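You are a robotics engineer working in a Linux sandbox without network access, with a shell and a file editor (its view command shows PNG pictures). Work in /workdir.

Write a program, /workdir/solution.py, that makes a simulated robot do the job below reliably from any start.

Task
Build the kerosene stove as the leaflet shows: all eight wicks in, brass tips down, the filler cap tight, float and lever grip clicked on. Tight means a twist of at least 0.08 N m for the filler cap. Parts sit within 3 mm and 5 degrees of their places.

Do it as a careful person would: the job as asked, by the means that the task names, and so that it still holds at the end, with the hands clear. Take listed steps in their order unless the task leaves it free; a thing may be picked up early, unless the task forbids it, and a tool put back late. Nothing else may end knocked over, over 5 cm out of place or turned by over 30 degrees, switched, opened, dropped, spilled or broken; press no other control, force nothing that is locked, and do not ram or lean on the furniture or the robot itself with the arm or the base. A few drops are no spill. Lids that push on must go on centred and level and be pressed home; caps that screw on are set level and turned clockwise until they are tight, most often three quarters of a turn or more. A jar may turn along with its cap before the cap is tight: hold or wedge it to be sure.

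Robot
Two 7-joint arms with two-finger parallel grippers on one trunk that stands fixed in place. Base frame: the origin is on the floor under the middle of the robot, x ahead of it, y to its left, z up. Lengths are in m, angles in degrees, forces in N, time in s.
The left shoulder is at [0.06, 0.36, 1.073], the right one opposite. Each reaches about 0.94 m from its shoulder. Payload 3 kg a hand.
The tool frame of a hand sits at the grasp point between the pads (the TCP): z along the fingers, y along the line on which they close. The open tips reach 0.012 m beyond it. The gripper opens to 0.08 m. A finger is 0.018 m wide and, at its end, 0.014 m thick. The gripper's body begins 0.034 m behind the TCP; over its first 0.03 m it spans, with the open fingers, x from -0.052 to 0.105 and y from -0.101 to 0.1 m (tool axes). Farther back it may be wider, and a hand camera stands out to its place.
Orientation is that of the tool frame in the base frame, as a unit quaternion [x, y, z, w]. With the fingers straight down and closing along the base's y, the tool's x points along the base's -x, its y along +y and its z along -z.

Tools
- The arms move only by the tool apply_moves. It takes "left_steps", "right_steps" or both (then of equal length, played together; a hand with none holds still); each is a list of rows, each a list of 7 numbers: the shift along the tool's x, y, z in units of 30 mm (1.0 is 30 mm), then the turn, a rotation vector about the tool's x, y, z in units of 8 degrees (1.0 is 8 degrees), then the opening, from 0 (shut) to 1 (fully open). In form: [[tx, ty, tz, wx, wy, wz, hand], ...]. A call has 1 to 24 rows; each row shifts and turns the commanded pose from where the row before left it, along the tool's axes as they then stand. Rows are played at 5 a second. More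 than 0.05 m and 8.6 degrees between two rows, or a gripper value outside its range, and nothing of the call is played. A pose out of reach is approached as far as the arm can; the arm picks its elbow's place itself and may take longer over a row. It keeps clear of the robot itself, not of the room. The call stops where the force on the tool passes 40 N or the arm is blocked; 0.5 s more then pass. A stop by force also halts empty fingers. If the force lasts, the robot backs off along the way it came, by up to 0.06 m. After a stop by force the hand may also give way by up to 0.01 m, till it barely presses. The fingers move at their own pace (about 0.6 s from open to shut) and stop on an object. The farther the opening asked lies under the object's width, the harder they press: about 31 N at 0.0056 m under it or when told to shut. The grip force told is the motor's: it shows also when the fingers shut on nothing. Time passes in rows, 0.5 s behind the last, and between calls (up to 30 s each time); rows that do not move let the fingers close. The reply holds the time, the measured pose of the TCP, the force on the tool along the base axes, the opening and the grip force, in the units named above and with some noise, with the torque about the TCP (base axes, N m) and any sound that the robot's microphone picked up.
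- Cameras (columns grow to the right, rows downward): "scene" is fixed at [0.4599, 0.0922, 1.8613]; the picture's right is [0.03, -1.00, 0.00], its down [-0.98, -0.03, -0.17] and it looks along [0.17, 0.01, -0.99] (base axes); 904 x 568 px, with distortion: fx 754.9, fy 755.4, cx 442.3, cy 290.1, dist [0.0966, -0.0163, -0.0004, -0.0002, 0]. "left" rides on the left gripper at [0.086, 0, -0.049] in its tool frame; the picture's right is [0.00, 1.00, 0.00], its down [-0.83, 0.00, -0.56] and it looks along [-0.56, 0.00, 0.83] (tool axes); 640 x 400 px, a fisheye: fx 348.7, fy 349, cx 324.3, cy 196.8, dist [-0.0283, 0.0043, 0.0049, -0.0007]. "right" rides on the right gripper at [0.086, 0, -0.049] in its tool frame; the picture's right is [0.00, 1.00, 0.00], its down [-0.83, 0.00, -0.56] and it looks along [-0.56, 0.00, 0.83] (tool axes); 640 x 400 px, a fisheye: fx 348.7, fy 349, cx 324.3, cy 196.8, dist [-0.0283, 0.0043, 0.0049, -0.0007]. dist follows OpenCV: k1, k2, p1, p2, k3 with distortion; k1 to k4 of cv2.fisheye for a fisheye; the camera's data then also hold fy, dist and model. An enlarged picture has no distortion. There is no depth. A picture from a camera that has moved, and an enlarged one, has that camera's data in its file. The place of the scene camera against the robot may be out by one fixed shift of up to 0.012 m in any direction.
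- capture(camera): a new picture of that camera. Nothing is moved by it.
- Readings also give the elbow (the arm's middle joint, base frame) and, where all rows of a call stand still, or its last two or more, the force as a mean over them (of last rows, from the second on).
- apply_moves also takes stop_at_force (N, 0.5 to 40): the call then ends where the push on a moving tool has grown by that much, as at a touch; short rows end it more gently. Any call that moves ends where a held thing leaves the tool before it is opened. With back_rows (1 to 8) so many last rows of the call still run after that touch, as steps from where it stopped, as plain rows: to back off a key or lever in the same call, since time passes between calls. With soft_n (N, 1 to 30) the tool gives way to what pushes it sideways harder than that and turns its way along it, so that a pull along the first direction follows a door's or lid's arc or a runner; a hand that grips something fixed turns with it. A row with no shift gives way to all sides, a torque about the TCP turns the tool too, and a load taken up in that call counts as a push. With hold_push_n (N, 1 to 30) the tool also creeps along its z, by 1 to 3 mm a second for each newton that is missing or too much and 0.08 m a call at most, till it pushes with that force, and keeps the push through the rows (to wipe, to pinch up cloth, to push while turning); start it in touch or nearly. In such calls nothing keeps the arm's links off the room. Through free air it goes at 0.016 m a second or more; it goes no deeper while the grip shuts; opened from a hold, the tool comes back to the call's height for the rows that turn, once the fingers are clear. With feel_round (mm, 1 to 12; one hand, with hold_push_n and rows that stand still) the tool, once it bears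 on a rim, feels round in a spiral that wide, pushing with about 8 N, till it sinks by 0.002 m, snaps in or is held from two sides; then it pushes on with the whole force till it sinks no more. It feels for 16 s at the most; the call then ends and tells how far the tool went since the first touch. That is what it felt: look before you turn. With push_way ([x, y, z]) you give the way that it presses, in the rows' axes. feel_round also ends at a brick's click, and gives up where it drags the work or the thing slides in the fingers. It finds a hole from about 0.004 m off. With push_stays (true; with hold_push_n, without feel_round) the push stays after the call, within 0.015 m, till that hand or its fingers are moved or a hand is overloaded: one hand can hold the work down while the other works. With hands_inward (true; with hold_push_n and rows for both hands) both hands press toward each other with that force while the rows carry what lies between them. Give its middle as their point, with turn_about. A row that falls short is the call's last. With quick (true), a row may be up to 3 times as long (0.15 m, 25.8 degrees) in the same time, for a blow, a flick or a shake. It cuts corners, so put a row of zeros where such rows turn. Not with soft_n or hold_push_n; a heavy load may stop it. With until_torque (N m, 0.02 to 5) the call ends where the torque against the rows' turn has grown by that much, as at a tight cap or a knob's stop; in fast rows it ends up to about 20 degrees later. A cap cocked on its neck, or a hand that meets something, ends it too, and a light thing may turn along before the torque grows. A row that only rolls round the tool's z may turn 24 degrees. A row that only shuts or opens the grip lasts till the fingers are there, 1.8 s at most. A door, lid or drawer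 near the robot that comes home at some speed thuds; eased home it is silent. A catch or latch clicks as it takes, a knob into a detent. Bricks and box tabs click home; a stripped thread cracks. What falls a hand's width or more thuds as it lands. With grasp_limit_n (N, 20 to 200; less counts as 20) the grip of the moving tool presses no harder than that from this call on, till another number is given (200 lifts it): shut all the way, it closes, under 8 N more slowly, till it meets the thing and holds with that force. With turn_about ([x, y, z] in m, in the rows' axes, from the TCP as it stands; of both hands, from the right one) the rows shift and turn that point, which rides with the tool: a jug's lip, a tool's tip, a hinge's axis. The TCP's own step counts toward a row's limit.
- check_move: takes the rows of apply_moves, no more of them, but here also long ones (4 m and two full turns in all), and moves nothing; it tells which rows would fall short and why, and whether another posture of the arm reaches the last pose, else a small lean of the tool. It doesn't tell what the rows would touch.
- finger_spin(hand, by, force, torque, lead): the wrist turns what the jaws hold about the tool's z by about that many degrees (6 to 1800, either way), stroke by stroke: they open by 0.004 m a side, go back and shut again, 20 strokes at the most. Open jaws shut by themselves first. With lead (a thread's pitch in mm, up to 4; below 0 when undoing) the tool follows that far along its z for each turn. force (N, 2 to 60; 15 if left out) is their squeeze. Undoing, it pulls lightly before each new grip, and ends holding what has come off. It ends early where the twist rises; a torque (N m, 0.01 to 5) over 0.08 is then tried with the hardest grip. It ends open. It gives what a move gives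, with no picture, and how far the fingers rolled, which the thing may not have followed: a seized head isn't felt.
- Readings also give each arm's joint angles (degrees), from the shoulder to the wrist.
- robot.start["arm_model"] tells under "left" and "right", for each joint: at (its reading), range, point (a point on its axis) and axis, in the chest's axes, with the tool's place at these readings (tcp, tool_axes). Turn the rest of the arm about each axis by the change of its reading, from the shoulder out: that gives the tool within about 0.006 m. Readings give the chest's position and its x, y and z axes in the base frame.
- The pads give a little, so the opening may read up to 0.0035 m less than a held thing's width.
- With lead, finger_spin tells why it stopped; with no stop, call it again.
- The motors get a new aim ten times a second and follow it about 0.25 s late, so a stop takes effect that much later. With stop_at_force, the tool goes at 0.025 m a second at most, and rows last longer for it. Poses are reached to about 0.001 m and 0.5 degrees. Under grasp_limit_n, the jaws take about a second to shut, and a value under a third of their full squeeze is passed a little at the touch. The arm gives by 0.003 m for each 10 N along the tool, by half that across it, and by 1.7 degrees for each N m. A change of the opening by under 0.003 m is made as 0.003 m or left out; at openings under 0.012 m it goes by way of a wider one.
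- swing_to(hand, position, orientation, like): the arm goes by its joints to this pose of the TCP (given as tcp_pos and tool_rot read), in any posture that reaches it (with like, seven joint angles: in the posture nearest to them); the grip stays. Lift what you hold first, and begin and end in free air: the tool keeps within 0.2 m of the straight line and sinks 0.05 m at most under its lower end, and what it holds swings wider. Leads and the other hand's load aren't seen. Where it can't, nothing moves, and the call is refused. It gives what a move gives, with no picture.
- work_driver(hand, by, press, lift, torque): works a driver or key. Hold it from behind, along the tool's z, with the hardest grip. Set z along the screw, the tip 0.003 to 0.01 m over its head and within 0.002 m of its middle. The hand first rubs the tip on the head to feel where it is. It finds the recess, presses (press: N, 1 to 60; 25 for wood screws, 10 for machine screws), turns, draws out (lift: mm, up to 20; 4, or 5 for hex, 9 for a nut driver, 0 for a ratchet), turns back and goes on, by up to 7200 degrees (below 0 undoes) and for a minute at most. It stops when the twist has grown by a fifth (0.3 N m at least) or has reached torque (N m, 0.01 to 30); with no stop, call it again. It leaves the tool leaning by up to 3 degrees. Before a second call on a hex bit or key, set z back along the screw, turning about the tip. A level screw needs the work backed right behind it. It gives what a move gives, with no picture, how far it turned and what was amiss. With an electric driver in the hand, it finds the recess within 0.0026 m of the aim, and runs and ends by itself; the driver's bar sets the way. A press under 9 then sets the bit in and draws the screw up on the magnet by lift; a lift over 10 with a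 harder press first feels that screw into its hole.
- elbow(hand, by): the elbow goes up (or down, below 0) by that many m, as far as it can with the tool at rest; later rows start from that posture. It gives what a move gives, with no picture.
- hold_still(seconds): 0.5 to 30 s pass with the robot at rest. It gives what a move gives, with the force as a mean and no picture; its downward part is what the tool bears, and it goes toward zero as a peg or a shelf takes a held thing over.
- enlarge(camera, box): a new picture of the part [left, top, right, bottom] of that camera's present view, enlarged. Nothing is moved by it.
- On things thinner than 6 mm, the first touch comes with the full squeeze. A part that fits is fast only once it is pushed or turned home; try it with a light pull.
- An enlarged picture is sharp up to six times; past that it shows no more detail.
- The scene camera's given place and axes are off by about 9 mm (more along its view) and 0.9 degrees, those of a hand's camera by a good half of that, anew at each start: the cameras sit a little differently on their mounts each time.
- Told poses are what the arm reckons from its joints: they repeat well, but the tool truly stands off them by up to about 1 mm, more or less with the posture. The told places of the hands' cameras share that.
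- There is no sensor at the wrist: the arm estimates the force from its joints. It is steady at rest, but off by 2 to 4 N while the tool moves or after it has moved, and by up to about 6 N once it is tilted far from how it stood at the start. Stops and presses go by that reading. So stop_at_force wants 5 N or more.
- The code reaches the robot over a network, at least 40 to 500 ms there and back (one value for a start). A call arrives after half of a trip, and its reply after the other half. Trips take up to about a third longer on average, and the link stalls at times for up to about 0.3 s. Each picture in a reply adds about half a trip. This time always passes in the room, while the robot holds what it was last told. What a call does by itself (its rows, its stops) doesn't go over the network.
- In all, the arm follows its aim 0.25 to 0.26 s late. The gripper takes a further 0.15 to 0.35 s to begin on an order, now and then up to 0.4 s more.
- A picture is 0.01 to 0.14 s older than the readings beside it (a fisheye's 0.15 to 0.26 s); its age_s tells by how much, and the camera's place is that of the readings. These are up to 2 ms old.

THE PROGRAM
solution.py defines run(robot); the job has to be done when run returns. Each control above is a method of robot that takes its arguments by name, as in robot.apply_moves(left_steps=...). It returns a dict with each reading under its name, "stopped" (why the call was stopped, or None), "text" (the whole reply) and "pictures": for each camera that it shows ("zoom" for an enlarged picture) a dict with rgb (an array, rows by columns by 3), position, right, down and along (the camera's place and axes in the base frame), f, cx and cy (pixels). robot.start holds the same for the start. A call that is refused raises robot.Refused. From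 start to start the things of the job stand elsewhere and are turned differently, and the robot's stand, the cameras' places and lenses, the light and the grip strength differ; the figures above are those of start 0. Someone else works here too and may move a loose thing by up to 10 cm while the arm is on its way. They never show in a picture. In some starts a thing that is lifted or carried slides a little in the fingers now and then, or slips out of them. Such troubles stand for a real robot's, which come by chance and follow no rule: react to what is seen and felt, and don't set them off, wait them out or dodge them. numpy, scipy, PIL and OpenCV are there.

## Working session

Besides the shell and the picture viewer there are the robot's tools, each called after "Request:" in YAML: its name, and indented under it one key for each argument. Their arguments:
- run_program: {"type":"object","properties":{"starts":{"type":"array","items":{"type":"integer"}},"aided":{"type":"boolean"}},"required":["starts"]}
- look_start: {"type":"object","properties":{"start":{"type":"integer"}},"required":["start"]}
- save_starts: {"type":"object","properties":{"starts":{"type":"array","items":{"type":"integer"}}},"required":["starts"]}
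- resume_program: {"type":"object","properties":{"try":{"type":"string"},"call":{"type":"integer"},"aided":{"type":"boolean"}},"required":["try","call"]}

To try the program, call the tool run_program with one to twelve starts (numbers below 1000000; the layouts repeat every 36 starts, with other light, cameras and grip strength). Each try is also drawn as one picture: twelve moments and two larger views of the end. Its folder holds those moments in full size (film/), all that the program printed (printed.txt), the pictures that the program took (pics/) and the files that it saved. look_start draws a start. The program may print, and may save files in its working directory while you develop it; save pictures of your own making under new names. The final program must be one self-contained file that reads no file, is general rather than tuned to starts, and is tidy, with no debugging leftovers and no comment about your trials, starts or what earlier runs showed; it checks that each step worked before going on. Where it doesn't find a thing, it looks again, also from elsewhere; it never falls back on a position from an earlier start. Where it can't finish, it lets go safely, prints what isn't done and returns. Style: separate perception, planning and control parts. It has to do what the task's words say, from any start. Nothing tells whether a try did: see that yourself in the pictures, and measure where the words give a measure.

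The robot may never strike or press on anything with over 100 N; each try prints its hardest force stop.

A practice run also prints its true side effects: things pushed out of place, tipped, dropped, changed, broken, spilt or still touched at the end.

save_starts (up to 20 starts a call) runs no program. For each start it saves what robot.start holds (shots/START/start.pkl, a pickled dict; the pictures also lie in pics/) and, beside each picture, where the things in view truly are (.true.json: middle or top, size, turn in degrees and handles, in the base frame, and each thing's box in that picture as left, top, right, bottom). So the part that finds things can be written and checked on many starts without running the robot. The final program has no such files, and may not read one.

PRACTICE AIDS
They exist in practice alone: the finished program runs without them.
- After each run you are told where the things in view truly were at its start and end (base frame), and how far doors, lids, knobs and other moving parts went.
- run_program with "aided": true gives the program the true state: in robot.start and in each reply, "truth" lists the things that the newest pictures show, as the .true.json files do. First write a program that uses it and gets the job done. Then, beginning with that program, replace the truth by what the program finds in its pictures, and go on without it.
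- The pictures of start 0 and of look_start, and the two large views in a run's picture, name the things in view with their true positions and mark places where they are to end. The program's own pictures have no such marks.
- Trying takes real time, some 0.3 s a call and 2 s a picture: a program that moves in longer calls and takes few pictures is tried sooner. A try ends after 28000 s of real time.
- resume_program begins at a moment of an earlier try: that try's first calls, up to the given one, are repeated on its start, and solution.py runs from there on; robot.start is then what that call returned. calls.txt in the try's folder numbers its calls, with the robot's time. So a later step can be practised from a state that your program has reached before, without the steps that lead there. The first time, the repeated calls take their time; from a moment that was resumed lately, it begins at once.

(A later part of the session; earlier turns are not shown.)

View /workdir/tmp/m.png

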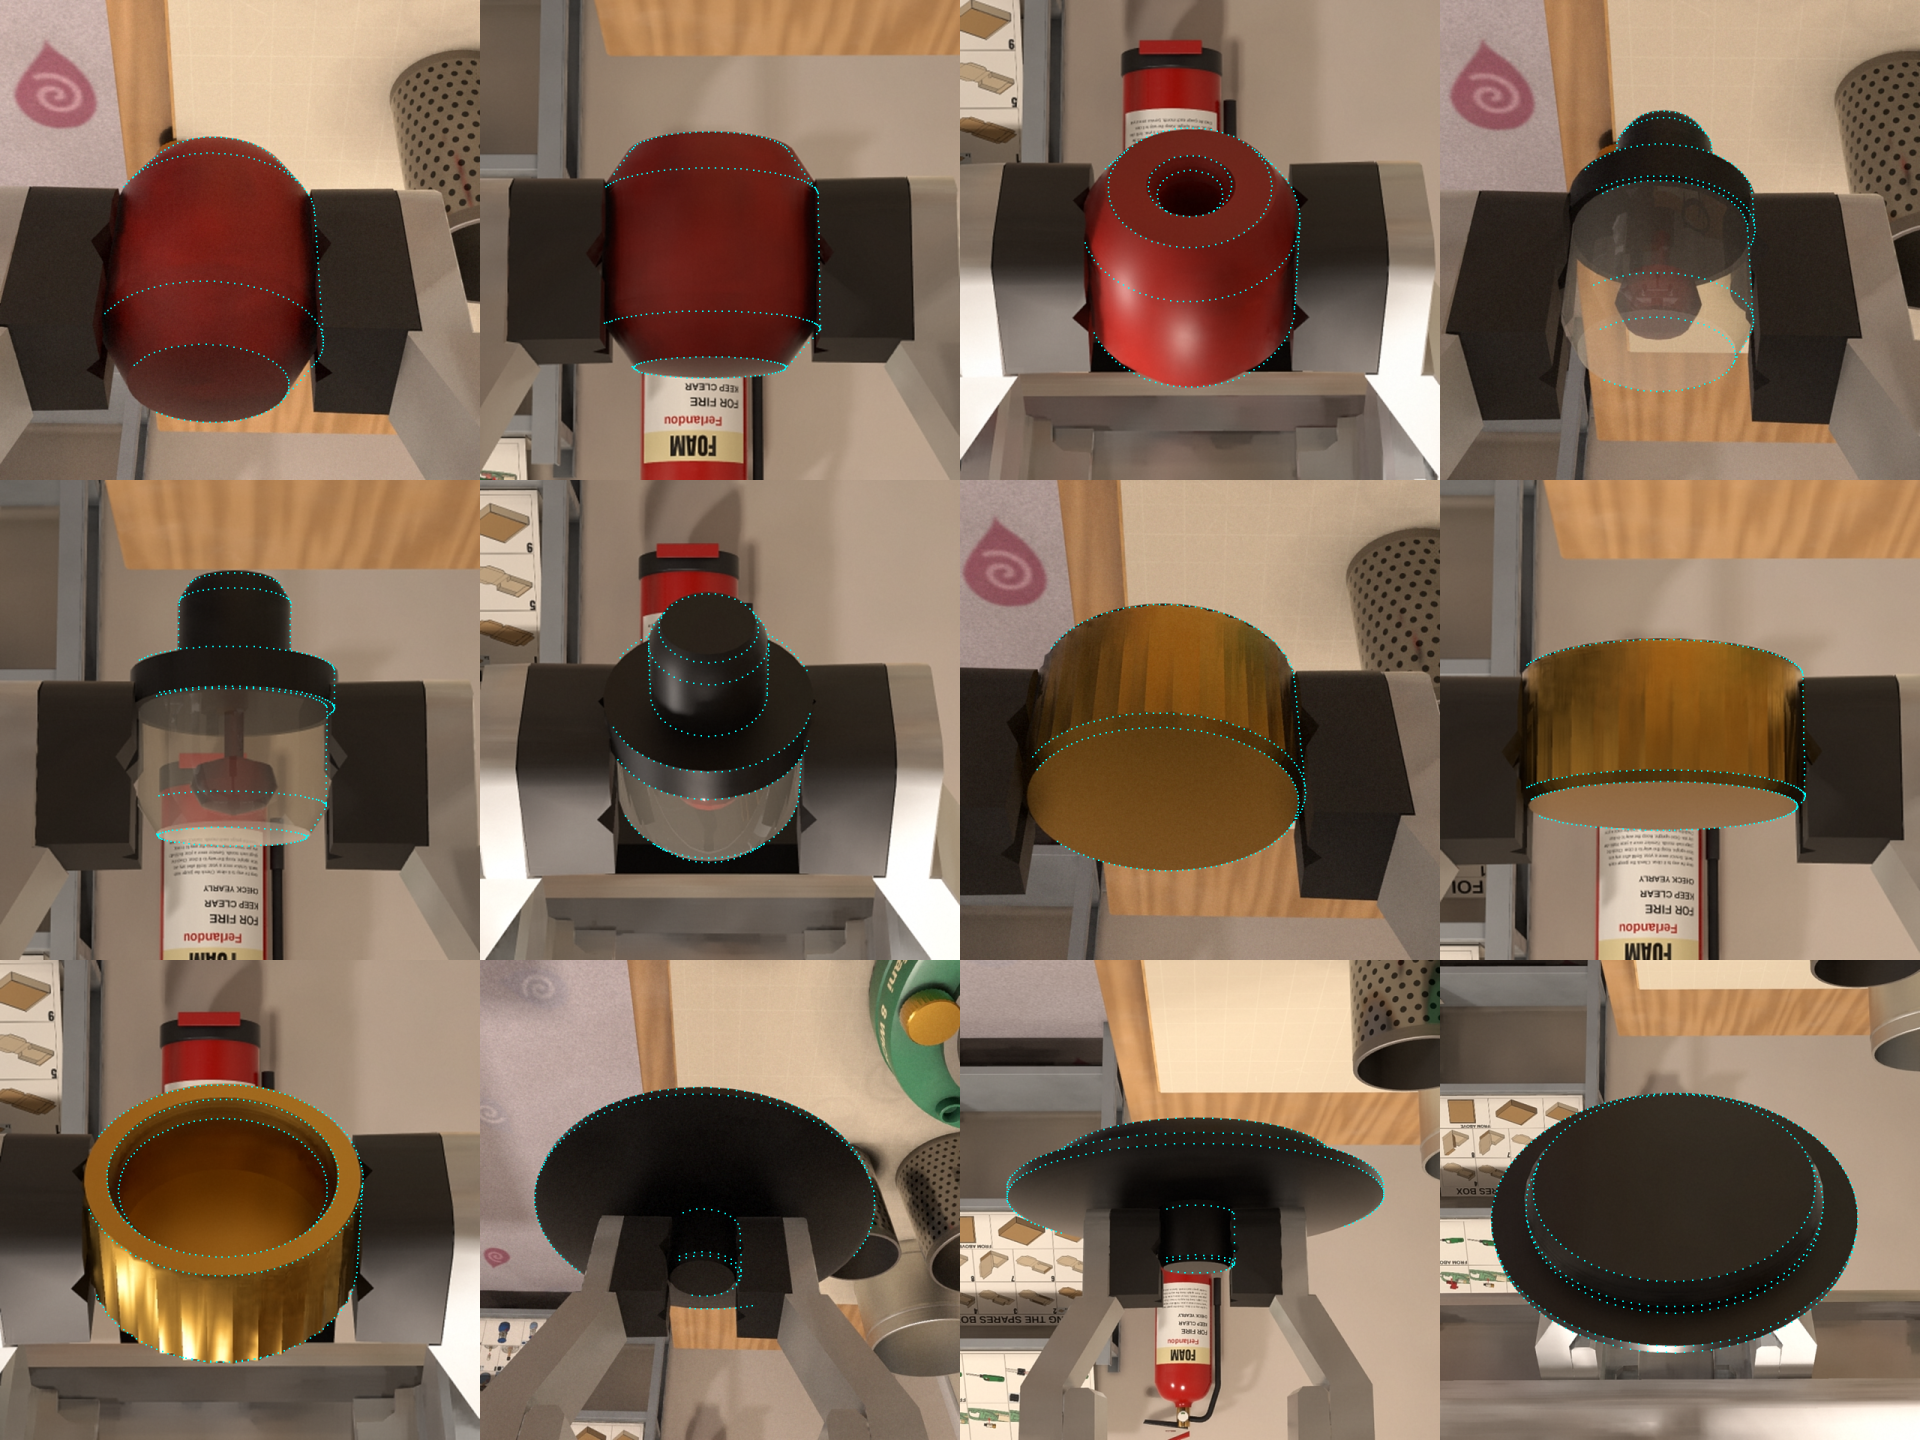

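```bash
cd /workdir && ls && ls src && wc -l src/* && cat src/a_geometry.py
```

```text
body.py
explore_lib.py
m1.py
m2.py
m3.py
meas.py
mont.py
pics
runs
sheet.py
shots
solution.py
src
start0
tmp
tools.py
a_geometry.py
c_vision.py
  195 src/a_geometry.py
  177 src/c_vision.py
  372 total
"""Builds the eight-wick kerosene stove with two arms, by the hand cameras and by touch.

The file has five parts: geometry, the shapes of the things, perception, planning and control.
Lengths are in metres unless a name or a note says millimetres. A pose is a 4 x 4 matrix; the
pose of a part has its origin in the middle of the part's foot and its z along the part's axis.
"""
import cv2
import numpy as np
from scipy.optimize import least_squares
from scipy.spatial.transform import Rotation

MM = 0.001
UP = np.array([0.0, 0.0, 1.0])
HANDS = ("left", "right")


# ======================================================================================
# Geometry
# ======================================================================================

def unit(v):
    return v / np.maximum(np.linalg.norm(v, axis=-1, keepdims=True), 1e-12)


def frame(rotation=np.eye(3), position=(0, 0, 0)):
    """A pose, or a stack of poses, from rotations and positions."""
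    rotation, position = np.asarray(rotation, float), np.asarray(position, float)
    pose = np.zeros(np.broadcast_shapes(rotation.shape[:-2], position.shape[:-1]) + (4, 4))
    pose[..., :3, :3], pose[..., :3, 3], pose[..., 3, 3] = rotation, position, 1
    return pose


def shift(x=0.0, y=0.0, z=0.0):
    return frame(position=np.stack(np.broadcast_arrays(x, y, z), -1))


def turn(axis, degrees):
    """The turn, or a stack of turns, about the axis "x", "y" or "z"."""
    vectors = np.radians(np.asarray(degrees, float))[..., None] * np.eye(3)["xyz".index(axis)]
    return frame(Rotation.from_rotvec(vectors.reshape(-1, 3)).as_matrix().reshape(vectors.shape + (3,)))


def twist(six):
    """The pose for a shift and a rotation vector."""
    six = np.asarray(six, float)
    return frame(Rotation.from_rotvec(six[..., 3:]).as_matrix(), six[..., :3])


def untwist(pose):
    return np.concatenate([pose[..., :3, 3], Rotation.from_matrix(pose[..., :3, :3]).as_rotvec()], -1)


def inverse(pose):
    return np.linalg.inv(pose)


def carry(pose, points):
    """Points given in the frame of a pose (or of a stack of poses), in the frame outside it."""
    points = np.asarray(points, float)
    if points.ndim == 1:
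        return pose[..., :3, :3] @ points + pose[..., :3, 3]
    return points @ np.swapaxes(pose[..., :3, :3], -1, -2) + pose[..., None, :3, 3]


def with_axis(position, axis):
    """A pose with its z along the axis and its y level."""
    axis = unit(np.asarray(axis, float))
    side = np.cross(UP, axis)
    side = unit(side) if np.linalg.norm(side) > 1e-4 else np.array([0.0, 1.0, 0.0])
    return frame(np.stack([np.cross(side, axis), side, axis], 1), position)


def polar(radius, degrees):
    return radius * np.cos(np.radians(degrees)), radius * np.sin(np.radians(degrees))


def angle_between(a, b):
    return np.degrees(np.arccos(np.clip(np.sum(unit(a) * unit(b), -1), -1, 1)))


def lean(pose):
    """By how many degrees the z of a pose leans from the vertical."""
    return angle_between(pose[..., :3, 2], UP)


def heading(pose):
    return np.degrees(np.arctan2(pose[..., 1, 0], pose[..., 0, 0]))


def grid(*axes):
    """Every combination of the values, one array for each axis."""
    return [a.ravel() for a in np.meshgrid(*axes, indexing="ij")]


class Turned:
    """A turned solid: a closed outline of (radius, height) in mm, anticlockwise, about an upright axis.

    The corners named in `faint` make no edge that a camera could rely on."""

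    def __init__(self, outline, at=(0, 0), faint=(), clear=False):
        self.corners = np.array(outline, float) * MM
        self.at = np.array([*at, 0]) * MM
        self.faint, self.clear = set(faint), clear
        self.sides = np.roll(self.corners, -1, 0) - self.corners
        self.normals = unit(self.sides[:, ::-1] * [1, -1])
        self.radius = self.corners[:, 0].max()
        self.foot, self.top = self.corners[:, 1].min(), self.corners[:, 1].max()

    def edges(self, eye, spacing):
        """Points and tangents of the rims and flanks that an eye sees if nothing is in between."""
        eye = eye - self.at
        reach, bearing = np.hypot(*eye[:2]), np.arctan2(eye[1], eye[0])
        points, tangents = [np.zeros((0, 3))], [np.zeros((0, 3))]
        for i, (r, z) in enumerate(self.corners):
            if r > 0 and i not in self.faint:
                a = np.linspace(0, 2 * np.pi, int(np.clip(2 * np.pi * r / spacing, 14, 150)), endpoint=False)
                before, after = [n[0] * (reach * np.cos(a - bearing) - r) + n[1] * (eye[2] - z) > 0
                                 for n in (self.normals[i - 1], self.normals[i])]
                convex = self.sides[i - 1] @ self.normals[i] > 0
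                a = a[before | after if convex else before & after]
                points.append(np.stack([r * np.cos(a), r * np.sin(a), z + 0 * a], 1))
                tangents.append(np.stack([-np.sin(a), np.cos(a), 0 * a], 1))
            (out, rise), (dr, dz) = self.normals[i], self.sides[i]
            if out > 0.2 and r + dr > 0 and abs(r - rise * (eye[2] - z) / out) < reach:
                spread = np.arccos((r - rise * (eye[2] - z) / out) / reach)
                count = int(np.clip(round(np.hypot(dr, dz) / spacing), 1, 40))
                along = (np.arange(count)[:, None] + 0.5) / count
                for a in (bearing - spread, bearing + spread):
                    line = np.array([dr * np.cos(a), dr * np.sin(a), dz])
                    points.append([r * np.cos(a), r * np.sin(a), z] + along * line)
                    tangents.append(np.tile(unit(line), (count, 1)))
        return np.vstack(points) + self.at, np.vstack(tangents)

    def hides(self, points, eye, slack=0.6 * MM):
        """Which points lie behind this solid as seen from the eye."""
        hidden = np.zeros(len(points), bool)
        if self.clear:
            return hidden
        start, way = points - self.at, unit(eye - points)
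        middle = np.array([0, 0, (self.foot + self.top) / 2])
        near = np.linalg.norm(np.cross(middle - start, way), axis=1) < np.hypot(self.radius, middle[2] - self.foot)
        start, way, far = start[near, None], way[near, None], np.linalg.norm(eye - points[near], axis=1)[:, None]
        (r, z), (dr, dz) = self.corners.T, self.sides.T
        flat = np.abs(dz) < 1e-6
        with np.errstate(divide="ignore", invalid="ignore"):
            t = (z - start[..., 2]) / way[..., 2]
            share = (np.linalg.norm(start[..., :2] + t[..., None] * way[..., :2], axis=-1) - r) / dr
            hit = flat & (t > slack) & (t < far) & (share >= 0) & (share <= 1)
            base, slope = r + dr / dz * (start[..., 2] - z), dr / dz * way[..., 2]
            a = np.sum(way[..., :2] ** 2, -1) - slope ** 2
            b = np.sum(way[..., :2] * start[..., :2], -1) - base * slope
            root = np.sqrt(b ** 2 - a * (np.sum(start[..., :2] ** 2, -1) - base ** 2))
            for t in ((-b - root) / a, (-b + root) / a):
                share = (start[..., 2] + t * way[..., 2] - z) / dz
                hit |= ~flat & (t > slack) & (t < far) & (share >= 0) & (share <= 1)
        hidden[near] = hit.any(1)
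        return hidden


class Shape:
    """A thing made of turned solids and straight edges (pairs of ends, in mm).

    `tint` weighs brightness, redness and yellowness by how well they show the thing's edges."""

    def __init__(self, solids, lines=(), tint=(1.0, 1.0, 1.0)):
        self.solids, self.tint = solids, tint
        self.lines = np.array(lines, float).reshape(-1, 2, 3) * MM
        self.radius = max(np.hypot(*s.at[:2]) + s.radius for s in solids)
        self.height = max(s.top for s in solids)
        self.middle = np.array([0, 0, self.height / 2])
        self.size = np.hypot(self.radius, self.height / 2)

    def hides(self, points, eye):
        return np.any([s.hides(points, eye) for s in self.solids], 0)

    def edges(self, eye, spacing):
        parts = [s.edges(eye, spacing) for s in self.solids]
        for a, b in self.lines:
            count = int(np.clip(np.linalg.norm(b - a) / spacing, 2, 60))
            parts.append((a + (np.arange(count)[:, None] + 0.5) / count * (b - a), np.tile(unit(b - a), (count, 1))))
        points, tangents = (np.vstack(p) for p in zip(*parts))
        seen = ~self.hides(points, eye)
        return points[seen], tangents[seen]

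    def skin(self, spacing=5 * MM):
        """Points all over the thing."""
        points = []
        for s in self.solids:
            for corner, side in zip(s.corners, s.sides):
                for share in np.arange(0, 1, spacing / max(np.hypot(*side), spacing)):
                    r, z = corner + share * side
                    a = np.linspace(0, 360, int(2 * np.pi * r / spacing) + 6, endpoint=False)
                    points.append(np.stack([*polar(r, a), z + 0 * a], 1) + s.at)
        return np.vstack(points)
```

```bash
cd /workdir && cat src/c_vision.py && cat tools.py && cat mont.py && cat explore_lib.py && cat m3.py
```

```text
# ======================================================================================
# Perception
# ======================================================================================

class View:
    """An enlarged picture of a hand camera, with the camera's corrected pose."""

    def __init__(self, picture, mount=np.eye(4), hidden_by=()):
        axes = Rotation.from_matrix(np.stack([picture["right"], picture["down"], picture["along"]], 1))
        self.told = frame(axes.as_matrix(), picture["position"])
        self.pose = self.told @ mount
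        self.f, self.centre = picture["f"], np.array([picture["cx"], picture["cy"]])
        self.rgb = picture["rgb"]
        self.hidden_by = list(hidden_by)
        red, green, blue = np.moveaxis(np.log(self.rgb.astype(np.float32) + 14), 2, 0)
        self.colour = np.stack([(red + green + blue) / 3, red - green, (red + green) / 2 - blue], 2)
        self.fields = {}

    @property
    def eye(self):
        return self.pose[:3, 3]

    def project(self, points):
        local = (points - self.eye) @ self.pose[:3, :3]
        return self.centre + self.f * local[..., :2] / np.maximum(local[..., 2:], 1e-3)

    def rays(self, pixels):
        local = np.concatenate([(pixels - self.centre) / self.f, np.ones(pixels.shape[:-1] + (1,))], -1)
        return unit(local @ self.pose[:3, :3].T)

    def pixel_size(self, points):
        return (points - self.eye) @ self.pose[:3, 2] / self.f

    def shows(self, points, others=()):
        """Which points are in the picture and not behind the hand or one of the (shape, pose) given."""
        pixels = self.project(points)
        seen = np.all((pixels > 3) & (pixels < np.array(self.rgb.shape[1::-1]) - 4), -1)
        for shape, pose in (*self.hidden_by, *others):
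            back = inverse(pose)
            seen[seen] = ~shape.hides(carry(back, points[seen]), carry(back, self.eye))
        return seen

    def tinted(self, tint):
        if tint not in self.fields:
            self.fields[tint] = cv2.GaussianBlur(self.colour * np.float32(tint), (0, 0), 1.0)
        return self.fields[tint]

    def edge_field(self, tint, blur):
        key = (tint, round(blur * 2))
        if key not in self.fields:
            self.fields[key] = edge_field(self.tinted(tint), max(key[1] / 2, 0.6))
        return self.fields[key]


def sample(image, pixels):
    """The image at any array of pixel positions."""
    flat = pixels.reshape(-1, 2).astype(np.float32)
    padded = np.zeros((-(-len(flat) // 1024) * 1024 + 1024, 2), np.float32)
    padded[:len(flat)] = flat
    values = cv2.remap(image, padded.reshape(-1, 1024, 2), None, cv2.INTER_LINEAR, borderMode=cv2.BORDER_REPLICATE)
    return values.reshape(len(padded), -1)[:len(flat)].reshape(pixels.shape[:-1] + image.shape[2:])


def edge_field(image, blur):
    """For each pixel the cosine and sine of twice the direction across its edge, scaled by how clear that is."""
    gx, gy = cv2.Sobel(image, -1, 1, 0, scale=1 / 8), cv2.Sobel(image, -1, 0, 1, scale=1 / 8)
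    tensor = np.stack([(gx * gx - gy * gy).sum(2), (2 * gx * gy).sum(2), (gx * gx + gy * gy).sum(2)], 2)
    floor = max(4 * float(np.percentile(tensor[::4, ::4, 2], 30)), 0.008 ** 2)
    tensor = cv2.GaussianBlur(tensor, (0, 0), blur)
    return tensor[..., :2] / (tensor[..., 2:] + 2 * floor)


def visible_edges(view, shape, pose, others=(), spacing=None):
    """The edge points of a shape that a view shows, and their tangents, in the base frame."""
    spacing = spacing or max(shape.size / 25, 5 * view.pixel_size(carry(pose, shape.middle)))
    points, tangents = shape.edges(carry(inverse(pose), view.eye), spacing)
    points, tangents = carry(pose, points), tangents @ pose[:3, :3].T
    seen = view.shows(points, others)
    return points[seen], tangents[seen]


def edge_support(view, tint, points, tangents, tolerance):
    """From -1 to 1 for each point: how clearly the picture has an edge there that runs along the tangent."""
    pixels = view.project(points)
    along = unit(view.project(points + tangents * MM) - pixels)
    blur = np.clip(tolerance / np.median(view.pixel_size(points)), 0.5, 12)
    field = sample(view.edge_field(tint, blur), pixels)
    return field[..., 0] * (along[..., 1] ** 2 - along[..., 0] ** 2) - field[..., 1] * 2 * along[..., 0] * along[..., 1]


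def support(views, shape, pose, others=(), tolerance=0.1 * MM):
    """The support of all edge points of a shape that the views show."""
    values = [np.zeros(0)]
    for view in views:
        points, tangents = visible_edges(view, shape, pose, others)
        if len(points):
            values.append(edge_support(view, shape.tint, points, tangents, tolerance))
    return np.concatenate(values)


def score(views, shape, pose, others=()):
    """How well the views bear out a shape at a pose: near 0 where it is not, over 0.5 where it is."""
    values = support(views, shape, pose, others)
    return values.sum() / (len(values) + 5)


def best_moves(views, shape, pose, moves, tolerance, others=(), keep=1):
    """Of a stack of small moves of a pose (in the base frame), the poses that the views support best."""
    total = np.zeros(len(moves))
    for view in views:
        points, tangents = visible_edges(view, shape, pose, others)
        if len(points):
            step = len(points) // 250 + 1
            moved, turned = carry(moves, points[::step]), tangents[::step] @ np.swapaxes(moves[:, :3, :3], 1, 2)
            total += edge_support(view, shape.tint, moved, turned, tolerance).sum(1) * step
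    poses, found = moves @ pose, []
    marks = carry(poses, np.array([[shape.radius, 0, 0], [0, 0, shape.height]]))
    for _ in range(keep):
        best = np.argmax(total)
        found.append(poses[best])
        total[np.linalg.norm(marks - marks[best], axis=2).max(1) < 2.5 * tolerance] = -np.inf
    return found


def nearest_edges(view, tint, points, tangents, reach):
    """For each point, the plane through the eye and the picture's edge beside it, and a weight for it."""
    pixels = view.project(points)
    along = unit(view.project(points + tangents * MM) - pixels)
    across = along[:, ::-1] * [1, -1]
    width = max(reach / np.median(view.pixel_size(points)), 1.5)
    steps = np.arange(-np.ceil(width) - 1, np.ceil(width) + 1.1, 0.5)
    line = pixels[:, None] + across[:, None] * steps[:, None]
    values = sum(sample(view.tinted(tint), line + k * along[:, None]) for k in (-1.5, 0, 1.5)) / 3
    slope, steps = np.linalg.norm(values[:, 2:] - values[:, :-2], axis=2), steps[1:-1]
    peaks = (slope[:, 1:-1] >= slope[:, :-2]) & (slope[:, 1:-1] > slope[:, 2:])
    merit = peaks * np.sqrt(slope[:, 1:-1]) * np.exp(-0.7 * (steps[1:-1] / width) ** 2)
    row, best = np.arange(len(points)), np.argmax(merit, 1) + 1
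    before, top, after = slope[row, best - 1], slope[row, best], slope[row, best + 1]
    offset = steps[best] + np.clip(0.25 * (before - after) / np.minimum(before - 2 * top + after, -1e-9), -0.5, 0.5)
    found = pixels + across * offset[:, None]
    normals = unit(np.cross(view.rays(found), view.rays(found + along)))
    return normals, peaks.any(1) * top ** 2 / (top ** 2 + 0.025 ** 2)


def refine(views, shape, pose, freedom, reaches, others=(), anchor=None, expected=None):
    """Moves a pose till the shape's edges lie on the edges in the views.

    `freedom` tells how far it may stray from the expected pose along (mm) and about (degrees) the axes
    of the `anchor` frame; `reaches` (mm) are how far off an edge is sought in each round."""
    expected = pose if expected is None else expected
    anchor = frame(position=expected[:3, 3]) if anchor is None else anchor
    stiffness = 1 / np.maximum(np.array(freedom) * np.repeat([MM, np.pi / 180], 3), 1e-7) ** 2
    back = inverse(anchor)
    for reach in np.array(reaches) * MM:
        planes = []
        for view in views:
            points, tangents = visible_edges(view, shape, pose, others)
            if len(points):
                normals, weights = nearest_edges(view, shape.tint, points, tangents, reach)
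                noise = np.maximum(reach / 4, 0.6 * view.pixel_size(points))
                planes.append((carry(inverse(pose), points), normals @ anchor[:3, :3],
                               normals @ (view.eye - anchor[:3, 3]), weights, noise))
        if not planes:
            break
        points, normals, levels, weights, noise = (np.concatenate(p) for p in zip(*planes))
        for _ in range(4):
            local = carry(back @ pose, points)
            miss = np.sum(local * normals, 1) - levels
            slopes = np.hstack([normals, np.cross(local, normals)])
            trust = weights / (noise ** 2 + miss ** 2) / 8
            strayed = untwist(back @ pose @ inverse(expected) @ anchor)
            step = np.linalg.solve((slopes.T * trust) @ slopes + np.diag(stiffness),
                                   -(slopes.T * trust) @ miss - stiffness * strayed)
            pose = anchor @ twist(strayed + step) @ back @ expected
    return pose

import pickle,glob,numpy as np,cv2,sys
from mont import mont
def load_src(*names):
    g={}
    exec(''.join(open(f).read() for f in sorted(glob.glob('/workdir/src/*.py')) if not names or f.split('/')[-1][0] in names),g); return g
def overlay(g,view,items,others=(),scale=1,crop=None):
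    im=cv2.resize(view.rgb,None,fx=scale,fy=scale,interpolation=cv2.INTER_CUBIC).copy()
    for shape,pose in items:
        P,T=g['visible_edges'](view,shape,pose,others)
        for u in view.project(P):
            q=np.round((u+0.5)*scale-0.5).astype(int); im[q[1]:q[1]+2,q[0]:q[0]+2]=(0,255,255)
    return im
import sys,numpy as np,cv2
from PIL import Image
def mont(files,out,cols=2,h=None):
    ims=[np.array(Image.open(f).convert('RGB')) if isinstance(f,str) else f for f in files]
    if h: ims=[cv2.resize(i,(int(i.shape[1]*h/i.shape[0]),h),interpolation=cv2.INTER_AREA) for i in ims]
    H=max(i.shape[0] for i in ims); W=max(i.shape[1] for i in ims)
    rows=(len(ims)+cols-1)//cols
    M=np.zeros((rows*H,cols*W,3),np.uint8)
    for k,i in enumerate(ims): M[k//cols*H:k//cols*H+i.shape[0],k%cols*W:k%cols*W+i.shape[1]]=i
    Image.fromarray(M).save(out)
if __name__=='__main__':
    a=sys.argv; mont(a[3:],'/workdir/tmp/m.png',int(a[1]),int(a[2]) or None)
import numpy as np, pickle, time
from scipy.spatial.transform import Rotation as Rot
from PIL import Image
def tool_R(yaw, tilt):
    """yaw: heading (deg) of tool x; tilt (deg): fingers lean toward the tool's +x heading."""
    R0=np.array([[1,0,0],[0,-1,0],[0,0,-1.]])
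    return Rot.from_euler('z',yaw,degrees=True).as_matrix()@Rot.from_euler('y',-tilt,degrees=True).as_matrix()@R0
class X:
    def __init__(s,robot):
        s.r=robot; s.last=robot.start; s.open={h:min(1,s.last[h+'_gripper_width']/0.08) if s.last[h+'_gripper_force']<5 else 0 for h in ('left','right')}; s.cmd={h:s.pose(h) for h in ('left','right')}
    def pose(s,h):
        return np.array(s.last[h+'_tcp_pos']),Rot.from_quat(s.last[h+'_tool_rot']).as_matrix()
    def rows(s,h,p,R,step=0.04,ang=7.5,op=None):
        p0,R0=s.cmd[h]; p=np.array(p,float)
        rv=Rot.from_matrix(R0.T@R).as_rotvec()
        n=int(max(1,np.ceil(np.linalg.norm(p-p0)/step),np.ceil(np.degrees(np.linalg.norm(rv))/ang)))
        if op is not None: s.open[h]=op
        rows=[]
        for i in range(n):
            Ri=R0@Rot.from_rotvec(rv*i/n).as_matrix()
            rows.append([*(Ri.T@(p-p0)/n/0.03),*(np.degrees(rv)/n/8),s.open[h]])
        return [[float(v) for v in r] for r in rows]
    def move(s,h,p,R=None,step=0.04,ang=7.5,op=None,**kw):
        if R is None: R=s.cmd[h][1]
        rows=s.rows(h,p,R,step,ang,op)
        for i in range(0,len(rows),24):
            s.last=s.r.apply_moves(**{h+'_steps':rows[i:i+24]},**kw)
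            if s.last['stopped']: break
        q,Q=s.pose(h); s.cmd[h]=(q,Q) if s.last['stopped'] else (np.array(p,float),R)
        if s.last['stopped'] or kw or np.linalg.norm(q-p)>0.002 or 'sound' in s.last['text']: print(s.last.get('heard',''),'move',h,np.round(p,4),'err',np.round((q-p)*1000,1),round(np.degrees(Rot.from_matrix(R.T@Q).magnitude()),2),(s.last['stopped'] or '')[:60],s.last[h+'_joint angles'],s.last[h+'_wrist_force'],s.last[h+'_gripper_width'],'t',s.last['t'])
        return s.last
    def grip(s,h,op,**kw):
        s.open[h]=op
        s.last=s.r.apply_moves(**{h+'_steps':[[0,0,0,0,0,0,op]]},**kw)
        print('grip',h,s.last[h+'_gripper_width'],s.last[h+'_gripper_force'],s.last[h+'_wrist_force'])
        return s.last
    def snap(s,cam,name,box=None):
        r=s.r.capture(camera=cam) if box is None else s.r.enlarge(camera=cam,box=box)
        p=r['pictures'][cam if box is None else 'zoom']
        Image.fromarray(p['rgb']).save(name+'.png')
        pickle.dump({'pic':p,'last':{k:v for k,v in s.last.items() if k!='pictures'}},open(name+'.pkl','wb'))
        return r
CAM_P=np.array([0.086,0,-0.049]); CAM_A=np.array([-0.5618,0,0.8272])
def cam_pose_tool(target,dist,yaw,tilt):
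    R=tool_R(yaw,tilt); c=np.array(target)-dist*(R@CAM_A)
    return c-R@CAM_P,R
def fish_px(x,h,P):
    p,R=x.pose(h); c=p+R@CAM_P
    A=np.array([[0,1,0],[-0.8272,0,-0.5618],[-0.5618,0,0.8272]])
    v=A@R.T@(np.array(P)-c); r=np.hypot(v[0],v[1]); th=np.arctan2(r,v[2])
    d=th*(1-0.0283*th**2+0.0043*th**4)
    return 324.3+348.7*d*v[0]/r,196.8+349*d*v[1]/r,np.linalg.norm(v)
def zoom(x,h,name,P,rad):
    u,v,d=fish_px(x,h,P); k=348.7*rad/d
    b=[max(0,u-k),max(0,v-k),min(640,u+k),min(400,v+k)]
    return x.snap(h,name,[int(round(t)) for t in b])
def goto(x,h,p,R,safe=0.98):
    q,Q=x.pose(h)
    if q[2]<safe: x.move(h,[q[0],q[1],safe])
    y0=np.degrees(np.arctan2(-Q[0,1],Q[1,1])); y1=np.degrees(np.arctan2(-R[0,1],R[1,1]))
    hi=np.array([p[0],p[1],max(p[2],safe)])
    y0=(y0+180+90)%360-90 if False else y0
    a0=(np.degrees(np.arctan2(Q[0,1],-Q[1,1]))+60)%360-60; a1=(np.degrees(np.arctan2(R[0,1],-R[1,1]))+60)%360-60
    if abs(a1-a0)>120: x.move(h,(x.pose(h)[0]+hi)/2,tool_R((a0+a1)/2,0))
    x.move(h,hi,R)
    if hi[2]>p[2]: x.move(h,p,R)
    x.last=x.r.hold_still(seconds=0.6)

def extra(r):
    return {k:v for k,v in r.items() if k not in ('text','pictures','stopped','t','truth') and not k.startswith(('left_','right_','chest','left joints','right joints'))}
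def truth(x,name):
    r=x.r.capture(camera='scene')
    print('TRUTH',[(t['name'],t['centre'],t['yaw'],t['tilt'],t['foot_top_z']) for t in r['truth'] if t['name'] in name])
def pol(T,R,a,z): return np.array([T[0]+R*np.cos(np.radians(a)),T[1]+R*np.sin(np.radians(a)),z])
def raw(x,h,rows,**kw):
    x.last=x.r.apply_moves(**{h+'_steps':rows},**kw); x.cmd[h]=x.pose(h); L=x.last
    print('raw',(L['stopped'] or '')[:90],L.get('heard',''),L[h+'_tcp_pos'],L[h+'_wrist_force'],L[h+'_torque'],L[h+'_gripper_width'],L['t'])
from tools import *
g=load_src('a','c'); globals().update(g)
def getv(f):
    d=pickle.load(open(f,'rb')); return View(d['pic']),d['last']
def tool(L,h): return frame(Rotation.from_quat(L[h+'_tool_rot']).as_matrix(),L[h+'_tcp_pos'])
def fingers(w):
    return Shape([Turned([(0,-45),(17,-45),(17,-22),(10.5,-6),(10.5,12),(0,12)],at=(0,s*(w/MM/2+10))) for s in (-1,1)])
P={'grip':([(0,14),(3.3,14),(3.3,1.2),(4.3,0),(8.2,0),(11.5,4),(11.5,19),(8,23),(0,23)],16.4,(.5,2,0),(1,)),
 'float':([(0,0),(5,0),(6.2,2),(6.2,9.5),(11,9.5),(11,13.5),(10.2,13.5),(10.2,24.5),(8.3,28),(0,28)],25.4,(1,1,1),()),
 'cap':([(0,11),(11.5,11),(11.5,1.5),(12.8,0),(15,0),(15,13),(14.2,14),(0,14)],14.4,(1,1,1.5),(1,)),
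 'plate':([(0,0),(28,0),(29.7,3),(29.7,6),(37,6),(37,8.5),(7,10.5),(7,19),(6.2,20),(0,20)],23.4,(1,1,1),())}
out=[]
for n,(prof,d,tint,faint) in P.items():
    prof=np.array(prof,float); vs=[]
    for k in ('own','side','under'):
        v,L=getv(f'runs/008_start7/{n}_{k}.pkl'); T=tool(L,'right'); v.hidden_by=[(fingers(L['right_gripper_width']),T)]
        sh=Shape([Turned(prof,faint=faint)],tint=tint); p=T@shift(z=d*MM)@turn('x',180)
        a,b,c=grid(np.arange(-9,9.1,.7),np.arange(-9,9.1,.7),[-6,-3,0,3,6])
        mv=frame(position=np.stack([a,b,c],1)*MM@v.pose[:3,:3].T)
        p=best_moves([v],sh,p,mv,0.4*MM)[0]
        p=refine([v],sh,p,[5,5,5,2,2,2],[1.5,1,1,.6,.4]); vs.append([v,p])
    free=[(i,j) for i in range(len(prof)) for j in (0,1) if prof[i,0]>0 and not (j==0 and prof[i,0]==prof[:,0].max()) and not (j==1 and prof[i,1] in (0,prof[:,1].max()))]
    groups={}
    for i,j in free: groups.setdefault((j,prof[i,j]),[]).append(i)
    for it in range(4):
        for (j,_),ii in groups.items():
            best=None
            for dlt in np.arange(-1,1.01,.1)*(1 if it<2 else .4):
                q=prof.copy(); q[ii,j]+=dlt; sh=Shape([Turned(q,faint=faint)],tint=tint)
                s=0
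                for v,p in vs:
                    pts,tg=visible_edges(v,sh,p); nr,w=nearest_edges(v,tint,pts,tg,0.4*MM); m=np.sum((pts-v.eye)*nr,1)
                    s+=np.mean(w*np.exp(-(m/0.00012)**2))
                s-=0.002*abs(dlt)
                if best is None or s>best[0]: best=(s,q)
            prof=best[1]
        sh=Shape([Turned(prof,faint=faint)],tint=tint)
        for e in vs: e[1]=refine([e[0]],sh,e[1],[5,5,5,2,2,2],[.6,.4,.3])
    print(n,[tuple(round(float(a),1) for a in r) for r in prof],[round(score([v],sh,p),2) for v,p in vs])
    out+=[overlay(g,v,[(sh,p)]) for v,p in vs]
mont(out,'tmp/m.png',4,480)
```

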